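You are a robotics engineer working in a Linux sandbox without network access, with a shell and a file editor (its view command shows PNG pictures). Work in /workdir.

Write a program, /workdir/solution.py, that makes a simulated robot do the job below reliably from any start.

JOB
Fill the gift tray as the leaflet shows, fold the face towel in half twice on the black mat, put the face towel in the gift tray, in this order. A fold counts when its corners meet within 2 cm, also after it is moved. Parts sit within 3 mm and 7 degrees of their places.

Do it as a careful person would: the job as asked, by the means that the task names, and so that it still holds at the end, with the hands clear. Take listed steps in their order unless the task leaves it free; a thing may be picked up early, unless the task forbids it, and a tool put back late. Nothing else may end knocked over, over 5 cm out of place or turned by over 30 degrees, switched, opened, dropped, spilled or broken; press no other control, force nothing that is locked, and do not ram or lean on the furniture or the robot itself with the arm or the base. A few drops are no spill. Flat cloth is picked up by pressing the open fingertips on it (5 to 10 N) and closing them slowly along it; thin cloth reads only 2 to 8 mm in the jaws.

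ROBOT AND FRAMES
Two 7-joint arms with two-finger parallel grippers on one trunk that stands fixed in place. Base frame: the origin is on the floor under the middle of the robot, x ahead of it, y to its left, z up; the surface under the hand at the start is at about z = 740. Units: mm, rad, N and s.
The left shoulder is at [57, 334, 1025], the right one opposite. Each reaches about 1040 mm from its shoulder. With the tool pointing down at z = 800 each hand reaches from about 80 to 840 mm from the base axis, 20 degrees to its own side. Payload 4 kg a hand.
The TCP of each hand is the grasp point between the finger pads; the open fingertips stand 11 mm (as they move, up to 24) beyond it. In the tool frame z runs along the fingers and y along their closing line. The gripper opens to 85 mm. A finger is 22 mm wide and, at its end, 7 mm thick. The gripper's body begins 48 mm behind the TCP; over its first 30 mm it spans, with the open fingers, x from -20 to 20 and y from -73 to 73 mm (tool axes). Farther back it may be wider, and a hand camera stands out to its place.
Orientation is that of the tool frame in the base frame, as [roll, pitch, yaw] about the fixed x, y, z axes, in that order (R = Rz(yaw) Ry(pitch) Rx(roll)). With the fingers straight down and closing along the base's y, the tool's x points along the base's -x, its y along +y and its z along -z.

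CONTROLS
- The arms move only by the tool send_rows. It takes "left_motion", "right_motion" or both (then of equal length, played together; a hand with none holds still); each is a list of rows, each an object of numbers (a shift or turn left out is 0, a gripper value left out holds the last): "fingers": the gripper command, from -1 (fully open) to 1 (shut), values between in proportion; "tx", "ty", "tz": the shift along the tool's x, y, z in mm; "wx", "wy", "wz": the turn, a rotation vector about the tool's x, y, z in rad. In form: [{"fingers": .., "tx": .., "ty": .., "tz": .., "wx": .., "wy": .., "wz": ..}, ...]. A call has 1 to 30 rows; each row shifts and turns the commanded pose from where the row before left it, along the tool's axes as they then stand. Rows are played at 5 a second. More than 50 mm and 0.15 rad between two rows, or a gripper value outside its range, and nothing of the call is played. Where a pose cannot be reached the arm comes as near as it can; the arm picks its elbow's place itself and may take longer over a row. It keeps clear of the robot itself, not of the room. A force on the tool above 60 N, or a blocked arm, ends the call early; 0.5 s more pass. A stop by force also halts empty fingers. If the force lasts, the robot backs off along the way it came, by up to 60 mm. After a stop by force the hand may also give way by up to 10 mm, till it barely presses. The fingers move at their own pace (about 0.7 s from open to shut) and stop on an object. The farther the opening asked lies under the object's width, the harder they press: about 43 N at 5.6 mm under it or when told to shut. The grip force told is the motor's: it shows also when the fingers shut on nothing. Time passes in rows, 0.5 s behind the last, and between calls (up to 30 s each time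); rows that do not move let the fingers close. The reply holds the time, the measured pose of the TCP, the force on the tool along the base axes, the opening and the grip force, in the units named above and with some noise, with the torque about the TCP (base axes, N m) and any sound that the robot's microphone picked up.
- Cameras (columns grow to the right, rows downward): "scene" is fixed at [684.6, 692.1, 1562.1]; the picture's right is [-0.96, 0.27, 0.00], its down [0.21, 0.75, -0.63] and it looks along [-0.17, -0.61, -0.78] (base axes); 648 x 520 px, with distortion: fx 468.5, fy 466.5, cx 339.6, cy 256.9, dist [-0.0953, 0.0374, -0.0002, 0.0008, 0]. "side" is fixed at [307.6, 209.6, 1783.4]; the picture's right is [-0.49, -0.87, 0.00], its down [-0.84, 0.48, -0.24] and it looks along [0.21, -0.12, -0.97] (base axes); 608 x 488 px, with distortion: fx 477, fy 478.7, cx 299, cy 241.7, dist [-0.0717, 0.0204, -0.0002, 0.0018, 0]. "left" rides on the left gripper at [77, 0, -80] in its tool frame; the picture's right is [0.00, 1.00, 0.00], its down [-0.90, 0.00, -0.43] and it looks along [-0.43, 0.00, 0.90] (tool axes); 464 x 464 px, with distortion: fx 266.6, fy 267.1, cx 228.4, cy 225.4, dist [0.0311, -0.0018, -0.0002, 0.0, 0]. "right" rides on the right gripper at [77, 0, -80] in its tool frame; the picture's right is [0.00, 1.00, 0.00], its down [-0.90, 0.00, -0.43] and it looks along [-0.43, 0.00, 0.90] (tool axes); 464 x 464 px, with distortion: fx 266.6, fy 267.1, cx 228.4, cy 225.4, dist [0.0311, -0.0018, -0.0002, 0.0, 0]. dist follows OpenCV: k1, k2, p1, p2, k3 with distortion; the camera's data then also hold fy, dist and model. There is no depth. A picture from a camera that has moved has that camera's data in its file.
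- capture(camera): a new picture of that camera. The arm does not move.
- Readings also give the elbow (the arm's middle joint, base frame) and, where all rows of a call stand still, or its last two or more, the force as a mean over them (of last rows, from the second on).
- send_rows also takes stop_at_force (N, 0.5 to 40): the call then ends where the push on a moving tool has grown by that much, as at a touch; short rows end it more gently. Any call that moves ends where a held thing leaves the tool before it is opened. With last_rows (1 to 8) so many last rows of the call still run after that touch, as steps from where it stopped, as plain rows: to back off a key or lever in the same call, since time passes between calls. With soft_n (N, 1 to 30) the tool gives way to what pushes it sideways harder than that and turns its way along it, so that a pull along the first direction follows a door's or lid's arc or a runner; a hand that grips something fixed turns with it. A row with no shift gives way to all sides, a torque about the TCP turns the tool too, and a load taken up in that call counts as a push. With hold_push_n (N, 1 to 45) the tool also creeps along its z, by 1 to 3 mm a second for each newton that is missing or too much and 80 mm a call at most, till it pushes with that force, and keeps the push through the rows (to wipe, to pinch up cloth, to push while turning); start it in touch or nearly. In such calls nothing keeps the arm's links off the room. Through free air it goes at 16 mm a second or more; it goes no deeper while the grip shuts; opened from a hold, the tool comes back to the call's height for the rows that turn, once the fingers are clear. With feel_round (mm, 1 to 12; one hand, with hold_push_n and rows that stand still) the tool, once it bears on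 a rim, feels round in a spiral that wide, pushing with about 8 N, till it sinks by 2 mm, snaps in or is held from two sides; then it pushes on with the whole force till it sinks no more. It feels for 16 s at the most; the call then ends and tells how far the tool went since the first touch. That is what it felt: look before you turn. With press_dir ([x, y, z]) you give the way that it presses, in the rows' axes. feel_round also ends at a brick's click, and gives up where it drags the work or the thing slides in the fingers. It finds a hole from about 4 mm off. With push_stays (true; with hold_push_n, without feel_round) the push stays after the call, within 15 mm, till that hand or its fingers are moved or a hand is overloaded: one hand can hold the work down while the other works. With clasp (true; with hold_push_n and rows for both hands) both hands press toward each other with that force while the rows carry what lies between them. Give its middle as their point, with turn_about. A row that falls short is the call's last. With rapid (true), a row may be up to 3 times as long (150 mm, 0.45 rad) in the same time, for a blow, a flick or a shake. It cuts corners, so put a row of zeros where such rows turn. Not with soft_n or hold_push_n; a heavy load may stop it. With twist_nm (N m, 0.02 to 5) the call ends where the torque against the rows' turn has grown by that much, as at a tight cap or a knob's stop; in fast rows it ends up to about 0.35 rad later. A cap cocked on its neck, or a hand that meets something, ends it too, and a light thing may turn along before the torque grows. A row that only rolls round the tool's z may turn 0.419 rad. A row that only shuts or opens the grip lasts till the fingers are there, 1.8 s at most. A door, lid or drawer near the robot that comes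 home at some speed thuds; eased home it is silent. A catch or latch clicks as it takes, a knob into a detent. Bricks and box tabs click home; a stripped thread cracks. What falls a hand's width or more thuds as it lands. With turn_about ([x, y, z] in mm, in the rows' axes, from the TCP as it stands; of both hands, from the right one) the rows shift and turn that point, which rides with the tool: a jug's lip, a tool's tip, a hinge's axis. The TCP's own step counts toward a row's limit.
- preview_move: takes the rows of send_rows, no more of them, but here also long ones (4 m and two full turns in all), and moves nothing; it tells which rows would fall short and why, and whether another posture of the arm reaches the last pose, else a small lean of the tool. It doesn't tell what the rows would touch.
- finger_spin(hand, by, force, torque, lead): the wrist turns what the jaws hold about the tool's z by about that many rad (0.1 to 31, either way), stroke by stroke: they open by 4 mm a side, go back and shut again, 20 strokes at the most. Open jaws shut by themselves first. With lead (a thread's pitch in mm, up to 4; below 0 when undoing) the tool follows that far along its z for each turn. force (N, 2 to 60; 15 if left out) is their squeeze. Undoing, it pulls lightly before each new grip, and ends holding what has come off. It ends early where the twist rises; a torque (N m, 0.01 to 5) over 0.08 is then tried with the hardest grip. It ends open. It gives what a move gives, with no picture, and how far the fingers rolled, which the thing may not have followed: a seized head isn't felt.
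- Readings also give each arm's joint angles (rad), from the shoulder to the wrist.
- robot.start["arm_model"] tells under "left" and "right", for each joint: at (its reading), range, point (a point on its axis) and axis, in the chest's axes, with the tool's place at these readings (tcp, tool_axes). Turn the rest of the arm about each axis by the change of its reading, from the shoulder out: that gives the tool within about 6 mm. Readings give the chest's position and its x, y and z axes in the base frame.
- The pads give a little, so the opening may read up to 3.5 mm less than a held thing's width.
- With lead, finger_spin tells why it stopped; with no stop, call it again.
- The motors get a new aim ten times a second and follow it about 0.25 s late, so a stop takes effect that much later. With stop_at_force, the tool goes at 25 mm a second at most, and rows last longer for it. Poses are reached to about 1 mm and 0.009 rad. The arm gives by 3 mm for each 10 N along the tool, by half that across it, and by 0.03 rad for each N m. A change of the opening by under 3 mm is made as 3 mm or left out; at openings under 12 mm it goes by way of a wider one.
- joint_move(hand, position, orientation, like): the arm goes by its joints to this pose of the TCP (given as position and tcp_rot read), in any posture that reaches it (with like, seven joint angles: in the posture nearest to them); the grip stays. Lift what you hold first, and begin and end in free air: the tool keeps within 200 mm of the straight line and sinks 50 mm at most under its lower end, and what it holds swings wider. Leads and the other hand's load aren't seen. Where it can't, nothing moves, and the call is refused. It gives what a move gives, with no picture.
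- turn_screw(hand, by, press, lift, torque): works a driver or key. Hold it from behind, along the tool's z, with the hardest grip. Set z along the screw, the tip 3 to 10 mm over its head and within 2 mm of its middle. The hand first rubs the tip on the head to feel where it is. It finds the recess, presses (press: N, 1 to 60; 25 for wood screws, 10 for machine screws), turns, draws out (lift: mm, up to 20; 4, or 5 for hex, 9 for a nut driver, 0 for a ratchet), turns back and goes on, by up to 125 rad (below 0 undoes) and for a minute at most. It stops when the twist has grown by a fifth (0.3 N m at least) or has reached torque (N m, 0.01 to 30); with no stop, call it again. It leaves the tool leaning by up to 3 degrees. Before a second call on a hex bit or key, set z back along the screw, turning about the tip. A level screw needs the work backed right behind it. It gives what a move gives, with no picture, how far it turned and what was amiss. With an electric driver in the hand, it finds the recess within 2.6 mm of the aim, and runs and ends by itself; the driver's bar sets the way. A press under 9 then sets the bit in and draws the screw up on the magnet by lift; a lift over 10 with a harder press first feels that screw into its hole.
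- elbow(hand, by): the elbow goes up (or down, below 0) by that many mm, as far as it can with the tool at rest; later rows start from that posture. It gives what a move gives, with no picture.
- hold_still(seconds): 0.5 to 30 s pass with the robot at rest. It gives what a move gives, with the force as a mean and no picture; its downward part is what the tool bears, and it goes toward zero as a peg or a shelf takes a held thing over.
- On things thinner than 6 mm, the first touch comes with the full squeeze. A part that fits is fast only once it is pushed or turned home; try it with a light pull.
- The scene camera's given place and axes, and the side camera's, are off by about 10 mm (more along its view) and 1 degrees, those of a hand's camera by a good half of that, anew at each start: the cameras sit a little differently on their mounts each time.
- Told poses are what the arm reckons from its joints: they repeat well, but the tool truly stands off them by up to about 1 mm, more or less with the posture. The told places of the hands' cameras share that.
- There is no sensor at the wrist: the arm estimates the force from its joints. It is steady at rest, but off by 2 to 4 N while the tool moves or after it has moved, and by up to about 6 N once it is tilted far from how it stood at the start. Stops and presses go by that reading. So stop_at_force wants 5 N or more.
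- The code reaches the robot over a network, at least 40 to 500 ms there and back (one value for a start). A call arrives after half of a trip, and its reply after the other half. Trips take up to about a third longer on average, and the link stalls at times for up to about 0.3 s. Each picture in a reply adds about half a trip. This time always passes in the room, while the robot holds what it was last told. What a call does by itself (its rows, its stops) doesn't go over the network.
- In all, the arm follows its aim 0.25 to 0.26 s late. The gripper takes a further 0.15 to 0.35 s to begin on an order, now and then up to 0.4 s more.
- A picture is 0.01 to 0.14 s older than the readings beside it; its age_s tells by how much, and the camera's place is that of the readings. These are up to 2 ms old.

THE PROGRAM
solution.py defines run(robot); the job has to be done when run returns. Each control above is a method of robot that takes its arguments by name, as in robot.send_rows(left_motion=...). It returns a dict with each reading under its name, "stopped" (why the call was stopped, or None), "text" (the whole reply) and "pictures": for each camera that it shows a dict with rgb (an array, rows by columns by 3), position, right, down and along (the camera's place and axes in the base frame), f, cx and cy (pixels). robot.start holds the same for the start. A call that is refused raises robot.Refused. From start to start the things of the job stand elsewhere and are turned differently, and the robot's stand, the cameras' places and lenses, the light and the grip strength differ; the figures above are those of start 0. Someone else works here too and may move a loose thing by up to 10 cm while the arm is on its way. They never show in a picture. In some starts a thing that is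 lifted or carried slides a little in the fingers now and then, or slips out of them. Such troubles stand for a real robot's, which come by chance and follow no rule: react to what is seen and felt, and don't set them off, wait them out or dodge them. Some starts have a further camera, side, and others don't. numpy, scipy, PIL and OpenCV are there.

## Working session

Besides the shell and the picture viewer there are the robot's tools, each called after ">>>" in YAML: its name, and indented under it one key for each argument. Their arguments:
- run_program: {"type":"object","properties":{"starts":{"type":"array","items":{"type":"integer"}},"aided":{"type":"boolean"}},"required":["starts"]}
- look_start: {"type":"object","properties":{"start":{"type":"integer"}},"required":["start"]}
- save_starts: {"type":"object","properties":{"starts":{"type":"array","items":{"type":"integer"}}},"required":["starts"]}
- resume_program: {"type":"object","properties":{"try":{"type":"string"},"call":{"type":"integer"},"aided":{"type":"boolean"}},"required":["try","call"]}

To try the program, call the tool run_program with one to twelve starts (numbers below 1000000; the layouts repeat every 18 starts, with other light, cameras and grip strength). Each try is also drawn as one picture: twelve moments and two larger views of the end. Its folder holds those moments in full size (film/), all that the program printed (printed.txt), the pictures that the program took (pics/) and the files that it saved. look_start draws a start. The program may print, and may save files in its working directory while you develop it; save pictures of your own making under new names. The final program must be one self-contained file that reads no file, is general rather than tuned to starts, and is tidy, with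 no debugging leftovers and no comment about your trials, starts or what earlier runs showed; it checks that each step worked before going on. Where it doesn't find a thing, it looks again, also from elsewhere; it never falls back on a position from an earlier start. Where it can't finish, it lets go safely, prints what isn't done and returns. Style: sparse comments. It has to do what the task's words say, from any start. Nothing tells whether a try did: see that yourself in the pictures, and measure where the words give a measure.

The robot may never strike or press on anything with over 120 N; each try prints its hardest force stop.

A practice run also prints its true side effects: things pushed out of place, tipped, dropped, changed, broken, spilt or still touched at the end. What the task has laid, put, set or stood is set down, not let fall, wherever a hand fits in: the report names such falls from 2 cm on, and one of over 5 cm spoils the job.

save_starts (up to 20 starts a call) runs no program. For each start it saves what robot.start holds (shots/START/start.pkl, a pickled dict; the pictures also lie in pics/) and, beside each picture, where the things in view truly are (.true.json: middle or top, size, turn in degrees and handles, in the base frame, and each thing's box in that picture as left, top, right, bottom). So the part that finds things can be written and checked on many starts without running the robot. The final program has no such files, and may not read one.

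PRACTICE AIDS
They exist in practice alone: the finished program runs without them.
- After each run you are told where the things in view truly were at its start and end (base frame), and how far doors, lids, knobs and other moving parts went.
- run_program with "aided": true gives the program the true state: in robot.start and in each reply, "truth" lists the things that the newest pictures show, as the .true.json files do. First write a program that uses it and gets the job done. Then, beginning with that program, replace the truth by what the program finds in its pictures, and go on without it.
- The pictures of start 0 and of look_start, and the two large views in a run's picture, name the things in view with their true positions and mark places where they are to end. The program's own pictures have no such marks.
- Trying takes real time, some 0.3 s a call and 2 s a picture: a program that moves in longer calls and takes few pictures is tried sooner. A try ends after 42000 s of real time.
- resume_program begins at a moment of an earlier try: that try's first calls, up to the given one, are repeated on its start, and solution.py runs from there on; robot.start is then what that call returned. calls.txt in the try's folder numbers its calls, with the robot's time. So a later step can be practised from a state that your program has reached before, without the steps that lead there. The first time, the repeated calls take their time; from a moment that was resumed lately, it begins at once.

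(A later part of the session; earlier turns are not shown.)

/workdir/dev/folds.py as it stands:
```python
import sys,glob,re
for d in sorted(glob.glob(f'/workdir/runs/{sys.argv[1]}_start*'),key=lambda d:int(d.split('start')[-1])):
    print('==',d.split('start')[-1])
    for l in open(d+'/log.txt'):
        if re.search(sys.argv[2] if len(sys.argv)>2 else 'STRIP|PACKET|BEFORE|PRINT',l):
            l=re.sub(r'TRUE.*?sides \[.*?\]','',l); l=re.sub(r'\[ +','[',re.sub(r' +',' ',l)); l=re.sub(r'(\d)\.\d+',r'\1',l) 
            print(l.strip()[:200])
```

```bash
cd /workdir; python dev/folds.py 029 'STRIP|PACKET|PRINT face towel|DONE' | sed 's/ 0 \[/ [/; s/ 0 R/ R/'
```

```text
== 0
855 STRIP [131 372] 359 [126 127] R (8 -11 15) L (-9 -16 10)
901 PACKET [131 183] 183 [126 129] [456 61 745] (6 -11 6) (-2 -7 12) (4 -5 18) MAX 13
964 PACKET [136 182] 173 [131 128] [620 -21 750] (-3 -9 15) (-4 -8 26) (5 -8 33) MAX 10
964 DONE
== 1
872 STRIP [131 372] 363 [125 128] R (7 -7 12) L (-2 -9 13)
915 PACKET [132 185 ] 182 [128. 131] [450 -180 748] (5 -6 3) (1 -10 8) (1 4 24) MAX 14
978 PACKET [194 131 ] 189 [126 126] [517 -342 748] (5 -8 0) (-1 -11 7) (-1 -10 25) MAX 11
1005 PACKET [193 132] 189 [126 130] [503 -359 749] (5 -10 -1) (0 -13 5) (0 -9 23) MAX 13
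1031 PACKET [192 132] 189 [126 130] [503 -358 749] (6 -10 -1) (1 -13 5) (1 -10 23) MAX 13
1056 PACKET [193 132] 188 [127. 130] [502 -358 749] (6 -10 -1) (1 -13 5) (1 -9 23) MAX 13
1082 PACKET [193 132] 189 [126 130] [502 -358 749] (7 -11 -1) (2 -13 5) (2 -9 23) MAX 13
1108 PACKET [192 132] 188 [127 131] [502 -359 749] (6 -11 -1) (1 -13 5) (1 -8 23) MAX 13
1133 PACKET [193 132] 188 [127 130] [502 -359 749] (6 -11 -1) (1 -13 5) (1 -8 23) MAX 13
1159 PACKET [192 132] 188 [126 131] [502 -358 750] (7 -11 -2) (2 -13 4) (2 -8 22) MAX 13
1185 PACKET [193 132] 188 [126 130 ] [502 -358 750] (7 -11 -2) (2 -13 4) (2 -8 22) MAX 13
1211 PACKET [192 132] 188 [126 130] [503 -358 750] (7 -11 -2) (2 -13 4) (2 -8 22) MAX 13
1236 PACKET [192 132 ] 188 [126 130] [503 -358 750] (7 -11 -2) (2 -13 4) (3 -8 22) MAX 13
1262 PACKET [192 132] 188 [126 131] [502 -358 750] (7 -11 -2) (2 -13 4) (2 -8 22) MAX 13
1288 PACKET [192 132] 188 [126 131. ] [502 -358 750] (7 -11 -2) (2 -13 4) (3 -9 22) MAX 13
1314 PACKET [192 131] 188 [126 130] [502 -358 750] (7 -11 -2) (2 -13 4) (3 -9 22) MAX 13
1339 PACKET [193 132] 188 [127 130] [502 -358 750] (7 -11 -2) (2 -13 4) (3 -9 22) MAX 13
1365 PACKET [192 132] 188 [126 131] [502 -358 750] (7 -11 -2) (2 -13 4) (3 -9 22) MAX 13
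1391 PACKET [191 132] 188 [126 130] [502 -358 750] (7 -11 -2) (2 -13 4) (3 -9 22) MAX 13
== 2
704 STRIP [129 369] 359 [126 123] R (10 -3 17) L (0 -7 13)
739 PACKET [131 180] 179 [129 129] [309 -92 746] (4 -3 5) (-1 -2 11) (-6 11 25) MAX 17
789 PACKET [184 133] 183 [130 131] [320 -268 750] (3 -19 -1) (-1 -15 7) (1 -12 24) MAX 19
789 DONE
870 PRINT face towel: the right hand fell short of its aim
925 PRINT face towel: it is not to be seen
1129 STRIP [129 370] 358 [126 121] R (6 -3 17) L (0 -9 10)
1164 PACKET [131 184] 181 [127 126] [310 -92 745] (3 -3 6) (0 -7 11) (-5 6 17) MAX 14
1218 PACKET [142 192] 183 [126 136] [324 -275 754] (-5 -15 0) (-2 -17 6) (-8 -8 17) MAX 17
1242 PACKET [143 187] 181 [128 140] [317 -295 753] (-5 -15 -2) (-2 -16 4) (-7 -8 15) MAX 16
1264 PACKET [143 187] 182 [128 141] [317 -294 753] (-4 -15 -2) (-1 -15 4) (-6 -9 15) MAX 15
1287 PACKET [143 186 ] 182 [128 141] [318 -294 753] (-4 -15 -2) (-1 -16 4) (-6 -9 15) MAX 16
1310 PACKET [143 187] 182 [128 141] [318 -294 753] (-4 -15 -2) (-1 -16 4) (-6 -9 15) MAX 16
1332 PACKET [143 187] 182 [128 141] [318 -294 752] (-4 -15 -1) (-1 -16 5) (-6 -9 16) MAX 16
== 4
629 STRIP [131 369] 363 [123 126] R (5 -6 4) L (2 -13 15)
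662 PACKET [133 183] 180 [131 132] [453 -30 747] (6 -5 3) (9 -9 8) (3 1 23) MAX 13
722 PACKET [185. 133] 179 [130 129] [709 -325 750] (2 -6 4) (9 -4 10) (12 0 25) MAX 12
722 DONE
901 PRINT face towel: its corners do not come apart
== 5
626 STRIP [128 373] 361 [123 126 ] R (5 -6 15) L (-4 -14 8)
669 PACKET [132 185] 183 [132 130] [443 -30 745] (-1 -5 7) (-6 -7 14) (-6 3 21) MAX 10
728 PACKET [133 192] 187 [127 129] [687 -206 749] (-7 -13 4) (-15 -20 12) (-17 -11 17) MAX 25
751 PACKET [136 192] 187 [133 131] [691 -184 749] (-6 -13 4) (-14 -21 11) (-16 -13 17) MAX 25
772 PACKET [136. 194] 187 [133 131] [690 -184 749] (-6 -13 4) (-14 -21 11) (-16 -14 16) MAX 25
794 PACKET [136 193] 187 [133 132] [691 -184 749] (-6 -12 4) (-13 -21 11) (-15 -15 16) MAX 25
815 PACKET [136 193] 187 [133 132 ] [691 -184 749] (-5 -13 4) (-12 -20 11) (-14 -15 16) MAX 24
837 PACKET [136 193 ] 187 [133 131] [691 -184 749] (-5 -13 4) (-12 -20 11) (-13 -16 16) MAX 24
859 PACKET [136 193] 187 [133 131] [691 -184 749] (-5 -13 4) (-13 -21 11) (-13 -16 16) MAX 25
880 PACKET [136 194] 187 [133 131 ] [691 -184 749] (-6 -14 4) (-13 -21 11) (-13 -16 16) MAX 25
902 PACKET [136 193] 187 [134 131] [691 -184 749] (-6 -14 4) (-12 -20 11) (-13 -15 16) MAX 24
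924 PACKET [136 193] 187 [134 131] [691 -184 749] (-5 -13 4) (-12 -20 11) (-13 -15 17) MAX 24
946 PACKET [136 193] 187 [134. 132.] [692 -184 749] (-5 -13 4) (-11 -20 11) (-13 -15 17) MAX 23
967 PACKET [136 193] 187 [134 131] [692 -184 749] (-5 -13 4) (-11 -20 11) (-12 -16 17) MAX 23
989 PACKET [136 193] 187 [133 131] [692 -184 749] (-5 -13 4) (-11 -20 11) (-12 -15 17) MAX 23
1010 PACKET [136 194] 187 [134 132] [692 -184 749] (-5 -13 4) (-11 -20 11) (-12 -16 17) MAX 23
1032 PACKET [136 193] 187 [133 132] [692 -184 749] (-5 -13 4) (-11 -20 11) (-12 -16 17) MAX 23
1054 PACKET [136 193] 187 [133 131] [692 -184 749] (-5 -13 4) (-11 -20 11) (-12 -16 17) MAX 23
1075 PACKET [136 193] 187 [134 132] [692 -184 749] (-5 -13 4) (-11 -20 11) (-12 -16 17) MAX 23
1097 PACKET [136 193] 187 [134 132] [692 -184 749] (-5 -13 4) (-11 -20 11) (-12 -16 17) MAX 23
1119 PACKET [136 193] 187 [134 131] [693 -184 749] (-5 -12 4) (-11 -20 12) (-11 -15 17) MAX 23
1141 PACKET [136 192] 187 [134 131] [692 -184 749] (-5 -13 4) (-11 -19 11) (-12 -15 17) MAX 23
1162 PACKET [136 192] 186 [133 131] [692 -184 749] (-5 -13 4) (-11 -20 12) (-11 -15 17) MAX 23
== 7
606 STRIP [130 368] 358 [124 124] R (6 -2 12) L (4 -6 9)
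640 PACKET [132 184] 181 [131 128] [415 -62 746] (3 -2 5) (3 -6 11) (-3 9 24) MAX 16
709 PACKET [194 133] 191 [123 131] [598 -386 750] (1 -6 4) (-2 -11 11) (-7 -3 22) MAX 11
736 PACKET [197 132] 193 [129 129] [614 -381 750] (3 -7 3) (1 -13 11) (-5 -3 22) MAX 13
762 PACKET [198 132] 194 [130 129] [617 -380 750] (3 -7 3) (0 -12 11) (-5 -3 22) MAX 12
788 PACKET [197 132] 193 [129 129] [617 -380 750] (3 -7 3) (1 -13 11) (-5 -3 22) MAX 13
813 PACKET [197 132] 193 [130 129] [617 -381 750] (3 -7 3) (1 -13 11) (-4 -3 22) MAX 13
839 PACKET [196 132. ] 192 [130 129] [617 -381 750] (3 -7 3) (1 -13 11) (-4 -3 22) MAX 13
865 PACKET [196 132] 192 [130 129] [617 -381 750] (3 -7 3) (1 -13 11) (-4 -3 22) MAX 13
891 PACKET [195 131] 191 [130 129] [617 -381 750] (3 -8 2) (1 -14 10) (-4 -3 22) MAX 14
917 PACKET [194 132] 190 [130 129] [617 -381 750] (3 -8 2) (1 -14 10) (-3 -2 22) MAX 14
943 PACKET [194 131] 191 [130 129] [617 -381 750] (3 -8 3) (1 -14 10) (-3 -3 22) MAX 14
969 PACKET [194 131] 190 [130 129] [617 -381 750] (3 -8 2) (1 -14 10) (-3 -3 22) MAX 14
995 PACKET [194 131] 191 [129 129] [617 -381 750] (3 -8 2) (1 -14 10) (-3 -3 22) MAX 14
1020 PACKET [194 131] 190 [130 129] [617 -381 750] (3 -8 2) (1 -15 10) (-3 -3 22) MAX 15
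1046 PACKET [194 132] 190 [129 129 ] [617 -381 750] (3 -8 2) (1 -15 10) (-3 -3 22) MAX 15
1072 PACKET [194 131] 190 [129 128] [617 -381 750] (3 -8 2) (1 -15 10) (-3 -3 22) MAX 15
1098 PACKET [194 131] 190 [129 128] [617 -381 750] (3 -8 2) (1 -15 10) (-3 -3 22) MAX 15
== 9
766 STRIP [132 370] 360 [129 127] R (-7 3 4) L (6 -7 14)
801 PACKET [134 185] 183 [133 131] [303 -128 745] (-8 2 4) (-2 -4 8) (-11 12 20) MAX 18
858 PACKET [188 134] 187 [130 129] [549 -324 748] (-17 -8 0) (-15 -10 6) (-30 4 22) MAX 31
881 PACKET [187 135] 185 [131 129] [559 -311 748] (-18 -8 0) (-12 -12 6) (-28 1 20) MAX 28
903 PACKET [187 135] 186 [131 129. ] [560 -310 748] (-18 -8 0) (-11 -12 6) (-27 0 20) MAX 27
926 PACKET [187 135] 186 [132 128] [560 -311 748] (-18 -9 0) (-10 -12 6) (-25 0 21) MAX 25
949 PACKET [187 135 ] 186 [131 128] [560 -311 748] (-19 -10 0) (-10 -12 7) (-24 -1 21) MAX 24
971 PACKET [187 135] 186 [132 127] [560 -311 748] (-19 -10 0) (-9 -13 7) (-23 -1 21) MAX 23
994 PACKET [187 135] 186 [132 127] [561 -311 748] (-18 -9 0) (-9 -12 7) (-22 0 21) MAX 22
1017 PACKET [187 136] 186 [132 127] [561 -311 748] (-20 -10 0) (-9 -13 7) (-22 0 21) MAX 22
1040 PACKET [187 135] 185 [132 127] [561 -311 748] (-20 -10 0) (-9 -12 7) (-22 0 21) MAX 22
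1062 PACKET [187 135] 186 [132 127] [561 -311 748] (-20 -10 0) (-9 -12 8) (-22 -1 21) MAX 22
1085 PACKET [187. 135] 185 [132 128. ] [561 -311 748] (-20 -10 0) (-9 -12 8) (-22 0 22) MAX 22
1108 PACKET [187 135] 186 [132 128] [561 -311 748] (-20 -10 0) (-9 -12 8) (-22 0 22) MAX 22
1130 PACKET [187 135] 185 [132 127] [561 -312 748] (-19 -10 0) (-8 -12 8) (-21 -1 22) MAX 21
1153 PACKET [187 135] 186 [131 127] [561 -312 748] (-19 -10 0) (-8 -12 8) (-21 -1 22) MAX 21
1176 PACKET [187 135 ] 186 [132 127] [561 -312 748] (-19 -10 0) (-8 -12 8) (-20 -1 22) MAX 21
1199 PACKET [187 135] 186 [132 127] [561 -312 748] (-19 -10 0) (-8 -12 8) (-20 -1 22) MAX 21
1222 PACKET [188 135] 186 [132 128] [562 -312 748] (-19 -10 0) (-7 -11 8) (-19 0 22) MAX 21
1244 PACKET [187 135] 186 [132 128] [562 -312 748] (-19 -10 0) (-8 -12 8) (-19 0 22) MAX 21
1267 PACKET [187 135 ] 186 [131 128] [562 -312 748] (-20 -10 0) (-7 -11 8) (-19 0 22) MAX 22
1290 PACKET [187 135] 186 [132 128] [562 -312 748] (-20 -10 0) (-7 -11 8) (-19 0 22) MAX 22
1313 PACKET [187 135] 186 [132 128] [562 -312 748] (-20 -10 0) (-8 -12 8) (-19 0 22) MAX 22
1335 PACKET [187 136] 186 [132 127] [562 -312 748] (-20 -10 0) (-8 -11 8) (-19 -1 22) MAX 22
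1358 PACKET [187 135] 186 [132 128] [562 -312 748] (-20 -10 0) (-8 -12 8) (-19 0 22) MAX 22
== 10
604 STRIP [130 371] 358 [125 128] R (9 -1 21) L (-4 -7 8)
638 PACKET [131 183] 180 [129 128] [416 -32 745] (2 -1 9) (1 -3 15) (-4 10 22) MAX 14
692 PACKET [133 184] 178 [132 125] [549 -110 752] (1 -13 4) (1 -13 11) (6 -3 19) MAX 13
692 DONE
884 PRINT face towel: it slipped out of the fingers
956 STRIP [132 368 ] 357 [129 124 ] R (-7 1 13) L (4 -1 14)
995 PACKET [140 186] 180 [139 126] [383 -29 745] (-9 0 6) (-11 -7 12) (-18 15 24) MAX 23
1051 PACKET [134 193] 186 [129 128] [520 -122 752] (-15 -8 3) (-17 -15 7) (-25 2 22) MAX 25
1078 PACKET [134 188] 186 [132 127] [503 -119 751] (-16 -9 0) (-11 -15 3) (-22 0 23) MAX 22
1106 PACKET [133 189] 186 [131 126] [504 -118 751] (-15 -10 1) (-9 -15 3) (-20 2 23) MAX 20
1133 PACKET [134 189] 187 [132 125] [503 -117 751] (-15 -10 1) (-8 -15 3) (-19 2 23) MAX 20
1160 PACKET [134 190] 186 [132 125 ] [502 -117 751] (-16 -9 1) (-8 -15 3) (-19 2 23) MAX 20
1187 PACKET [134 189] 186 [132 125] [502 -117 751] (-17 -10 1) (-8 -15 3) (-19 2 23) MAX 20
1214 PACKET [134 190] 187 [132 125] [502 -117 751] (-17 -10 1) (-8 -15 4) (-19 2 24) MAX 20
1241 PACKET [135. 189] 186 [132 124] [501 -117 752] (-17 -9 1) (-8 -15 3) (-18 3 23) MAX 21
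1268 PACKET [135 188] 187 [132 124] [502 -116 751] (-16 -9 1) (-7 -15 3) (-18 2 23) MAX 20
== 13
544 STRIP [130 367] 356 [126 126] R (4 -3 16) L (-5 -10 10)
584 PACKET [130 182 ] 180 [127 129 ] [460 65 745] (2 -3 6) (-4 -6 11) (-4 4 21) MAX 10
637 PACKET [190 144 ] 187 [126 135] [535 -43 761] (-2 -10 -6) (-4 -19 4) (-3 -19 17) MAX 19
663 PACKET [191 143] 185 [129 141] [510 -48 757] (-1 -11 -6) (-5 -18 1) (-3 -21 13) MAX 21
687 PACKET [191 143] 185 [128 141] [509 -49 757] (-2 -10 -6) (-5 -18 1) (-4 -20 13) MAX 21
712 PACKET [189 144] 185 [128 141] [510 -49 757] (-2 -10 -6) (-4 -19 0) (-3 -21 13) MAX 21
737 PACKET [190 143 ] 185 [129 141] [510 -49 756] (-1 -10 -5) (-5 -18 1) (-4 -20 14) MAX 21
761 PACKET [188 144] 184 [129 141] [510 -49 756] (-1 -10 -5) (-5 -19 1) (-3 -20 14) MAX 20
786 PACKET [188 143] 184 [130 141] [510 -49 756] (-1 -10 -5) (-5 -19 1) (-3 -20 14) MAX 20
811 PACKET [188 143 ] 184 [129 141] [511 -49 756] (-1 -10 -5) (-5 -19 1) (-3 -20 14) MAX 20
835 PACKET [188 144] 184 [129 140] [510 -49 756] (-1 -10 -6) (-4 -19 1) (-3 -20 13) MAX 21
860 PACKET [188 144] 185 [129 140] [510 -49 756] (-2 -9 -5) (-4 -19 1) (-3 -20 13) MAX 21
885 PACKET [189 143 ] 184 [129 140] [509 -48 756] (-1 -10 -5) (-4 -19 1) (-3 -20 14) MAX 20
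909 PACKET [187 144] 183 [129 140] [509 -49 756] (-3 -10 -6) (-5 -19 1) (-3 -20 13) MAX 21
934 PACKET [188 143 ] 184 [129 140] [509 -49 756] (-3 -10 -6) (-5 -19 1) (-3 -20 13) MAX 21
959 PACKET [186 143] 184 [129 140] [510 -48 756] (-1 -10 -6) (-4 -20 1) (-2 -21 14) MAX 21
980 PACKET [186 144] 183 [129 139] [510 -48 756] (-1 -10 -6) (-3 -20 1) (-2 -21 14) MAX 21
1005 PACKET [186 145] 183 [129 140] [510 -49 756] (-2 -10 -6) (-5 -19 1) (-3 -20 13) MAX 21
1030 PACKET [185 145] 184 [129 139] [510 -49 756] (-2 -10 -6) (-5 -19 1) (-3 -20 13) MAX 21
1054 PACKET [187 143] 184 [129 139] [510 -49 756] (-2 -10 -6) (-5 -19 1) (-3 -20 13) MAX 21
1079 PACKET [185 144] 184 [129 139] [510 -49 756] (-2 -10 -6) (-5 -19 1) (-3 -20 13) MAX 21
1104 PACKET [186 143] 183 [128 139] [510 -49 756] (-2 -10 -6) (-5 -20 1) (-3 -20 13) MAX 21
1128 PACKET [185 144] 183 [128 139] [510 -49 756] (-2 -10 -6) (-5 -19 1) (-3 -20 13) MAX 21
1153 PACKET [185 144] 183 [129 139. ] [510 -49 756] (-2 -10 -6) (-5 -19 1) (-3 -20 13) MAX 21
1178 PACKET [185 144. ] 183 [128 139] [510 -49 756] (-2 -10 -6) (-5 -19 1) (-3 -20 13) MAX 21
1202 PACKET [186 143 ] 183 [129 138] [510 -49 756] (-3 -10 -6) (-5 -19 1) (-3 -21 13) MAX 21
== 14
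463 PRINT face towel: its corners do not come apart
507 PRINT face towel: it slipped out of the fingers
710 STRIP [129 371] 360 [126 126] R (4 -7 11) L (-6 -13 10)
754 PACKET [128. 185] 185 [127 128. ] [306 52 745] (3 -7 5) (-4 -8 10) (0 5 28) MAX 14
810 PACKET [133 185] 185 [130 121] [562 -128 750] (3 -11 0) (4 -14 5) (4 1 26) MAX 15
810 DONE
970 PRINT face towel: its corners do not come apart
== 15
727 STRIP [140 371] 359 [126 138] R (5 -3 4) L (18 -13 8)
766 PACKET [142 187 ] 183 [137 139 ] [342 -132 752] (6 -3 2) (24 -9 4) (-1 8 14) MAX 30
831 PACKET [148 196] 189 [142 140] [569 -286 769] (4 -12 -2) (27 -26 1) (5 -12 11) MAX 37
863 PACKET [149 192] 186 [146 140] [560 -267 767] (3 -13 0) (31 -24 3) (6 -13 12) MAX 39
895 PACKET [148 191] 186 [146 140] [560 -266 767] (3 -12 0) (31 -23 3) (6 -12 12) MAX 38
926 PACKET [147 190] 185 [146 139] [559 -265 767] (3 -12 1) (31 -23 3) (7 -12 12) MAX 38
958 PACKET [147 190] 185 [147. 139] [558 -265 767] (2 -11 1) (29 -23 3) (6 -11 12) MAX 37
990 PACKET [148 190] 185 [146 139] [559 -265 766] (3 -11 2) (30 -21 4) (6 -10 14) MAX 37
1022 PACKET [147 190] 185 [145 138] [559 -265 766] (2 -11 2) (30 -21 4) (6 -10 14) MAX 37
1053 PACKET [147 190] 185 [145 139] [559 -264 766] (2 -11 2) (30 -21 4) (6 -10 14) MAX 36
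1085 PACKET [148 189] 185 [145 138] [559 -264 766] (2 -11 2) (31 -20 4) (6 -10 14) MAX 37
1116 PACKET [147 190] 185 [145 138] [558 -264 766] (1 -11 2) (29 -21 4) (5 -10 14) MAX 36
1147 PACKET [147 189] 185 [145 138 ] [559 -264 766] (2 -11 2) (30 -19 4) (5 -9 14) MAX 36
1179 PACKET [147 190] 185 [145 138] [559 -264 766] (2 -11 2) (30 -19 4) (5 -9 14) MAX 36
1210 PACKET [147 190] 185 [144 139] [559 -264 765] (2 -11 3) (30 -21 5) (5 -9 15) MAX 36
1242 PACKET [147 189] 184 [145 139] [559 -264 765] (2 -11 3) (30 -20 5) (5 -9 15) MAX 35
1273 PACKET [148 189] 185 [144 138] [559 -264 765] (2 -11 2) (30 -19 5) (4 -9 15) MAX 35
1305 PACKET [147 189] 185 [144 138] [559 -264 765] (2 -11 2) (30 -19 6) (4 -9 15) MAX 35
== 17
527 STRIP [132 368] 360 [124 126] R (5 -4 20) L (-3 -9 12)
567 PACKET [132 187] 182 [129 129] [404 9 745] (0 -5 6) (-1 -11 12) (-4 1 21) MAX 12
630 PACKET [136 189] 187 [126 132] [548 -326 748] (-2 -8 4) (-2 -13 8) (-7 -8 18) MAX 14
660 PACKET [140 189] 187 [125 138] [569 -327 748] (-2 -8 4) (-2 -15 8) (-6 -10 18) MAX 15
688 PACKET [141 188] 187 [126 139] [570 -326 748] (-3 -8 5) (-1 -16 8) (-6 -11 18) MAX 16
716 PACKET [139 191] 188 [126 138] [570 -326 748] (-2 -9 5) (-2 -15 8) (-6 -11 18) MAX 16
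744 PACKET [139 191] 188 [126 138] [570 -327 748] (-2 -8 5) (-2 -15 8) (-5 -11 18) MAX 16
773 PACKET [141 189] 188 [125 138] [570 -327 748] (-1 -8 5) (-1 -16 8) (-4 -11 18) MAX 16
801 PACKET [141 188] 187 [125 139] [571 -327 748] (-2 -8 5) (-1 -16 8) (-5 -11 18) MAX 16
829 PACKET [139 191] 188 [125 138] [571 -327 748] (-2 -8 5) (-2 -15 8) (-5 -11 18) MAX 16
857 PACKET [141 188] 188 [125 138] [571 -327 748] (-2 -8 5) (-1 -16 8) (-4 -11 18) MAX 16
886 PACKET [141 189] 188 [125 138] [571 -327 748] (-2 -8 5) (-1 -16 8) (-4 -11 18) MAX 16
914 PACKET [141 189] 188 [125 138] [571 -327 748] (-2 -8 5) (-1 -16 8) (-4 -11 18) MAX 16
942 PACKET [140 189] 188 [125 138] [571 -327 748] (-2 -8 5) (-1 -16 8) (-4 -11 18) MAX 16
971 PACKET [141 188] 188 [125 138] [571 -327 748] (-2 -8 5) (-1 -16 8) (-5 -12 18) MAX 16
999 PACKET [140 190] 188 [125 138] [571 -327 748] (-2 -8 5) (-1 -16 8) (-5 -11 18) MAX 16
1028 PACKET [140 190] 188 [125 138] [571 -327 748] (-2 -8 5) (-1 -16 8) (-5 -11 18) MAX 16
1056 PACKET [141 189 ] 188 [125 139] [571 -327 748] (-2 -8 5) (-1 -16 8) (-4 -11 18) MAX 16
1084 PACKET [141 190] 188 [125 138] [571 -327 748] (-2 -8 5) (-1 -16 8) (-5 -12 18) MAX 16
1113 PACKET [139 191] 188 [125 138 ] [571 -327 748] (-2 -8 5) (-1 -16 8) (-5 -11 18) MAX 16
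1141 PACKET [140. 191] 188 [125 138] [570 -327 748] (-2 -8 5) (-1 -17 8) (-4 -12 18) MAX 17
1169 PACKET [140 189] 188 [125 139] [571 -327 748] (-2 -8 5) (-1 -16 8) (-4 -11 18) MAX 16
1198 PACKET [141 189] 188 [126 138] [570 -327 748] (-1 -8 5) (0 -17 8) (-4 -11 18) MAX 17
```

```bash
cd /workdir && ls src dev runs | head -150 && wc -l src/*.py && cat src/a_head.py src/b_view.py
```

```text
dev:
base.py
debug.py
ed.py
exp.py
folds.py
lab.py
mk.sh
sheet.py
state.py
summ.py
t_at.py
t_col.py
t_crop.py
t_e.py
t_find.py
t_grip.py
t_h.py
t_lay.py
t_mat.py
t_mock.py
t_ov.py
t_raw.py
t_s.py
t_see.py
t_side.py
t_spot.py
t_tray.py
t_tw.py
vis.py
x_c2.py
x_carry.py
x_cycle.py
x_drop.py
x_fill.py
x_pinch.py
x_state.py
x_t1.py
x_t2.py
x_t3.py
x_t4.py
x_t5.py

runs:
002_start4
003_start4
004_start4
004_start9
005_start1
005_start4
005_start8
005_start9
006_start0
006_start11
006_start13
006_start16
006_start2
006_start7
007_start0
007_start11
007_start2
007_start7
008_start1
008_start12
008_start3
008_start4
008_start8
008_start9
009_start3
009_start4
009_start8
009_start9
010_start0
010_start2
010_start3
010_start8
011_start2
012_start2
013_start2
014_start2
015_start2
016_start2
017_start2
018_start2
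019_start2
020_start2
021_start3
021_start5
021_start6
021_start7
024_start10
024_start11
024_start12
024_start13
024_start15
024_start16
024_start2
024_start3
024_start5
024_start6
024_start7
024_start8
025_start13
026_start13
027_start13
028_start13
029_start0
029_start1
029_start10
029_start13
029_start14
029_start15
029_start17
029_start2
029_start4
029_start5
029_start7
029_start9

src:
a_head.py
b_view.py
c_things.py
d_hands.py
e_room.py
f_fill.py
g_cloth.py
h_towel.py
i_fold.py
z_run.py
  139 src/a_head.py
  206 src/b_view.py
  240 src/c_things.py
  149 src/d_hands.py
  258 src/e_room.py
  316 src/f_fill.py
  109 src/g_cloth.py
  320 src/h_towel.py
  183 src/i_fold.py
   11 src/z_run.py
 1931 total
"""Fill the gift tray, fold the face towel twice on the mat and lay it in the tray.

Lengths are in mm and angles in rad, in the base frame unless a comment says otherwise.
"""
from copy import copy
from dataclasses import dataclass, replace
from itertools import permutations, product

import cv2
import numpy as np
from scipy.ndimage import gaussian_filter1d, maximum_filter1d
from scipy.optimize import least_squares
from scipy.spatial.transform import Rotation

PI = np.pi
SIDES = ("left", "right")
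SIGN = {"left": 1, "right": -1}
OTHER = {"left": "right", "right": "left"}

TABLE_Z = 740.0
MAT_Z = 742.0
MAT_SIZE = (340.0, 430.0)

# Tray frame: origin in the middle of its top, x towards the pockets.
TRAY_SIZE = (305.5, 192.0)
TRAY_HEIGHT = 30.0
BAY_X, BAY_SIZE = -31.8, (230.0, 181.7)
BAY_DEPTH = 25.0
POCKET_X, POCKET_DEPTH = 117.8, 17.5


class Trouble(Exception):
    """A step that could not be done."""


class Slip(Trouble):
    """The held thing has left the fingers."""


class Unseen(Trouble):
    """A thing is not in the picture."""


# ---------------------------------------------------------------- geometry

def unit(v):
    v = np.asarray(v, float)
    return v / (np.linalg.norm(v, axis=-1, keepdims=True) + 1e-12)


def norm(v):
    return np.linalg.norm(v, axis=-1)


def heading(angle):
    return np.stack([np.cos(angle), np.sin(angle)], -1)


def angle_of(v):
    return np.arctan2(v[..., 1], v[..., 0])


def across(v):
    return np.stack([-v[..., 1], v[..., 0]], -1)


def wrap(angle, period=2 * PI):
    return (angle + period / 2) % period - period / 2


def pose(xy, z, yaw=0.0, tilt=(0.0, 0.0)):
    """Place, yaw about the vertical, then a tilt that swings the lower end towards `tilt`."""
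    return np.array([xy[0], xy[1], z, yaw, tilt[0], tilt[1]], float)


def turn_of(q):
    return (Rotation.from_rotvec([q[5], -q[4], 0]) * Rotation.from_rotvec([0, 0, q[3]])).as_matrix()


def pose_of(place, turn, near_yaw=0.0):
    tilt = -unit(turn[:2, 2]) * np.arccos(np.clip(turn[2, 2], -1, 1))
    x_axis = Rotation.from_rotvec([-tilt[1], tilt[0], 0]).apply(turn[:, 0])
    return np.r_[place, near_yaw + wrap(angle_of(x_axis) - near_yaw), tilt]


def to_base(q, points):
    return np.asarray(points, float) @ turn_of(q).T + q[:3]


def to_local(q, points):
    return (np.asarray(points, float) - q[:3]) @ turn_of(q)


def carried(q, hand, new_hand):
    """The pose of a held thing after the hand has moved."""
    turn = turn_of(new_hand) @ turn_of(hand).T
    return pose_of(new_hand[:3] + turn @ (q[:3] - hand[:3]), turn @ turn_of(q))


def raised(q, by):
    return q + [0, 0, by, 0, 0, 0]


def shifted(q, xy):
    return q + np.r_[xy, 0, 0, 0, 0]


def at_height(q, z):
    return raised(q, z - q[2])


def flat(xy, z=0.0):
    xy = np.asarray(xy, float)
    return np.concatenate([xy, np.broadcast_to(z, xy.shape[:-1])[..., None]], -1)


def rectangle(size, centre=(0, 0), step=6.0, inset=3.0):
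    """Points along a rectangle's sides, with their outward normals."""
    points, normals = [], []
    for axis, side in product((0, 1), (1, -1)):
        half = size[1 - axis] / 2 - inset
        normal = np.eye(2)[axis] * side
        along = np.linspace(-half, half, max(3, int(2 * half / step)))
        points.append(centre + normal * size[axis] / 2 + np.outer(along, across(normal)))
        normals.append(np.tile(normal, (len(along), 1)))
    return np.vstack(points), np.vstack(normals)


def circle(diameter, centre=(0, 0), count=28):
    normals = heading(np.arange(count) * 2 * PI / count)
    return centre + normals * diameter / 2, normals


def box_gap(q, size, xy):
    """Distance of points outside a level rectangle; below 0 inside."""
    ahead = heading(q[3])
    offset = np.asarray(xy, float) - q[:2]
    over = np.abs(np.stack([offset @ ahead, offset @ across(ahead)], -1)) - np.divide(size, 2)
    return norm(np.maximum(over, 0)) + np.minimum(over.max(-1), 0)


# ---------------------------------------------------------------- pictures

def band(x, low, high, soft):
    return np.clip(np.minimum(x - low, high - x) / soft + 0.5, 0, 1)


def sample(image, uv):
    uv = np.asarray(uv, np.float32)
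    grid = uv if uv.ndim == 3 else uv.reshape(1, -1, 2)
    found = cv2.remap(image, grid, None, cv2.INTER_LINEAR, borderMode=cv2.BORDER_CONSTANT)
    return found.reshape(uv.shape[:-1] + image.shape[2:])


class View:
    """A hand camera's picture. `mount` is that camera's shift and turn from its told place."""

    def __init__(self, picture, mount, opening=85.0):
        self.mount = mount
        self.told_eye = np.array(picture["position"], float)
        self.told_axes = np.array([picture["right"], picture["down"], picture["along"]], float)
        self.lens = np.array([[picture["f"], 0, picture["cx"]],
                              [0, picture.get("fy", picture["f"]), picture["cy"]], [0, 0, 1.0]])
        self.dist = np.array(picture.get("dist", np.zeros(5)), float)
        raw = cv2.GaussianBlur(picture["rgb"].astype(np.float32) / 255, (0, 0), 0.6)
        self.clear = self.past_fingers(raw.shape[:2], opening)
        self.rgb = self.balanced(raw)
        self.hue, self.sat, self.val = cv2.split(cv2.cvtColor(self.rgb, cv2.COLOR_RGB2HSV))
        self.tints = {}

    def past_fingers(self, shape, opening):
        """1 where the gripper does not block the view."""
        inner = opening / 250
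        finger = np.array([[inner - 0.05, 0.2], [inner, 0.13], [inner + 0.16, 0.13], [inner + 0.45, 0.4],
                           [2, 0.4], [2, 2], [0, 2], [0, 0.66], [inner - 0.05, 0.66], [inner - 0.02, 0.45],
                           [inner - 0.05, 0.33]])
        clear = np.zeros(shape, np.float32)
        clear[2:-2, 2:-2] = 1
        for side in (1, -1):
            corners = finger * [side, 1] * np.diag(self.lens)[:2] + self.lens[:2, 2]
            cv2.fillPoly(clear, [corners.astype(np.int32)], 0)
        return clear

    def balanced(self, raw):
        """The picture with the grey of the table and mat made neutral."""
        gain = np.ones(3, np.float32)
        pixels = raw[::3, ::3][self.clear[::3, ::3] > 0]
        pixels = pixels[(pixels.max(1) < 0.97) & (pixels.max(1) > 0.15)]
        for limit in (0.2, 0.1):
            tinted = pixels * gain
            grey = pixels[np.ptp(tinted, axis=1) < limit * tinted.max(1)]
            if len(grey) > 300:
                gain = np.median(grey.mean(1, keepdims=True) / grey, axis=0)
        return raw * gain

    @property
    def eye(self):
        return self.told_eye + self.mount[:3] @ self.told_axes

    @property
    def axes(self):
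        return Rotation.from_rotvec(self.mount[3:]).as_matrix() @ self.told_axes

    def project(self, points):
        seen = (np.asarray(points, float) - self.eye) @ self.axes.T
        x, y = np.moveaxis(np.clip(seen[..., :2] / np.maximum(seen[..., 2:], 1e-3), -1.6, 1.6), -1, 0)
        k1, k2, p1, p2, k3 = self.dist
        r2 = x * x + y * y
        gain = 1 + r2 * (k1 + r2 * (k2 + r2 * k3))
        bent = np.stack([x * gain + 2 * p1 * x * y + p2 * (r2 + 2 * x * x),
                         y * gain + 2 * p2 * x * y + p1 * (r2 + 2 * y * y)], -1)
        return bent * np.diag(self.lens)[:2] + self.lens[:2, 2]

    def on_plane(self, uv, z):
        ideal = cv2.undistortPoints(np.asarray(uv, float).reshape(-1, 1, 2), self.lens, self.dist)[:, 0]
        rays = flat(ideal, 1.0) @ self.axes
        return self.eye + rays * (z - self.eye[2]) / np.minimum(rays[:, 2:], -0.05)

    def sees(self, points):
        return sample(self.clear, self.project(points)) > 0.99

    def without(self, bodies):
        """This view with what lies behind the hulls of some point sets left out."""
        view = copy(self)
        view.clear = self.clear.copy()
        for points in bodies:
            hull = cv2.convexHull(np.round(self.project(points)).astype(np.int32))
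            cv2.fillConvexPoly(view.clear, hull, 0)
            cv2.polylines(view.clear, [hull], True, 0, 3)
        return view

    def tint(self, low, high, sat, val=0.12):
        """0 to 1: how well each pixel lies in a range of hues, in degrees."""
        key = (low, high, sat, val)
        if key not in self.tints:
            hue = (self.hue - low + 30) % 360 - 30
            self.tints[key] = band(hue, 0, high - low, 4) * band(self.sat, sat, 9, 0.1) * band(self.val, val, 9, 0.06)
        return self.tints[key]


class Grid:
    """A plan of the table."""

    def __init__(self, low, high, cell):
        self.low, self.cell = np.array(low, float), cell
        xs, ys = (np.arange(a, b, cell) for a, b in zip(low, high))
        self.xy = np.stack(np.meshgrid(xs, ys), -1)

    def plan(self, views, image_of, z):
        """Mean of the views' images on the plane at z, and where any of them sees it."""
        total = count = 0
        for view in views:
            uv = view.project(flat(self.xy, z))
            seen = sample(view.clear, uv) > 0.99
            total, count = total + sample(image_of(view), uv) * seen, count + seen
        return (total / np.maximum(count, 1)).astype(np.float32), count > 0

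    def cells(self, xy):
        return (np.asarray(xy, float) - self.low) / self.cell


def find_rectangle(grid, likeness, size, yaws):
    """Best (score, place, yaw) of a rectangle that is like the thing inside and unlike it round about."""
    span = np.arange(-(n := int(np.hypot(*size) / 2 / grid.cell) + 6), n + 1) * grid.cell
    offsets = np.stack(np.meshgrid(span, span), -1)
    best = (-np.inf, None, None)
    for yaw in yaws:
        gap = box_gap(pose((0, 0), 0, yaw), size, offsets)
        inside, rim, ring = gap < 0, (gap < 0) & (gap > -25), (gap > 3) & (gap < 25)
        kernel = (inside / inside.sum() + rim / rim.sum() - ring / ring.sum()) / 3
        score = cv2.filter2D(likeness, -1, kernel.astype(np.float32), borderType=cv2.BORDER_CONSTANT)
        at = np.unravel_index(score.argmax(), score.shape)
        if score[at] > best[0]:
            best = (float(score[at]), grid.xy[at], yaw)
    return best


def find_edges(view, image, points, tangents, outward, reach):
    """Where `image` rises most in the outward direction near each outline point.

    Returns the places in the picture, the normals there and the strength of each edge.
    """
    uv = view.project(points)
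    normal = unit(across(view.project(points + tangents) - uv))
    normal *= np.sign(np.sum(normal * (view.project(points + outward) - uv), 1))[:, None]
    steps = np.arange(-reach - 1.5, reach + 1.6, 0.5)
    line = uv[:, None] + normal[:, None] * steps[:, None]
    profile = sum(sample(image, line + side * across(normal)[:, None]) for side in (-1, 0, 1)) / 3
    rise = profile[:, 4:] - profile[:, :-4]
    rise = norm(rise) if rise.ndim == 3 else rise
    index = np.argmax(rise[:, 1:-1] * (1 - 0.4 * (steps[3:-3] / reach) ** 2), 1) + 1
    before, peak, after = (rise[np.arange(len(uv)), index + k] for k in (-1, 0, 1))
    shift = np.clip((after - before) / np.maximum(2 * (2 * peak - before - after), 1e-6), -1, 1)
    usable = (sample(view.clear, line).min(1) > 0.99) & (peak >= np.maximum(before, after))
    return uv + normal * (steps[index + 2] + shift / 2)[:, None], normal, peak * usable


def fit_outline(views, outline, start, spread, reaches, mount_spread=None):
    """Move a thing's pose until its outline lies on the pictures' edges.

    outline(view, pose) yields (image, points, tangents, outward), the vectors in the thing's frame.
    With mount_spread the camera's mount is fitted too. Returns the pose and the share of the
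    visible outline that lies on an edge.
    """
    mount = views[0].mount
    free = 6 if mount_spread is None else 12
    prior = np.r_[start, mount][:free]
    scale = np.r_[spread, () if mount_spread is None else mount_spread]
    state, visible = np.zeros(free), 0

    def apply(x):
        values = prior + x * scale
        if free > 6:
            mount[:] = values[6:]
        return values[:6]

    def misses(x):
        q = apply(x)
        return np.concatenate([np.sum((view.project(to_base(q, points)) - edge) * normal, 1)
                               for view, points, edge, normal, _ in matches])

    for reach in reaches:
        q, matches, visible = apply(state), [], 0
        turn = turn_of(q)
        for view in views:
            for image, points, tangents, outward in outline(view, q):
                if not len(points):
                    continue
                placed = to_base(q, points)
                edge, normal, strength = find_edges(view, image, placed, tangents @ turn.T,
                                                    outward @ turn.T, reach)
                found = strength > 0.025
                visible += view.sees(placed).sum()
                matches.append((view, points[found], edge[found], normal[found], strength[found]))
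        if sum(len(match[1]) for match in matches) < 12:
            return apply(np.zeros(free)), 0.0
        weight = np.sqrt(np.minimum(np.concatenate([match[4] for match in matches]) / 0.1, 1))
        soft = reach / 4

        def cost(x):
            miss = misses(x) / soft
            return np.r_[weight * soft * np.sign(miss) * np.sqrt(np.log1p(miss ** 2)), x * 0.7]

        state = least_squares(cost, state, method="lm", max_nfev=8 * free).x
    return apply(state), float(np.sum(np.abs(misses(state)) < 1.2) / max(visible, 1))
```

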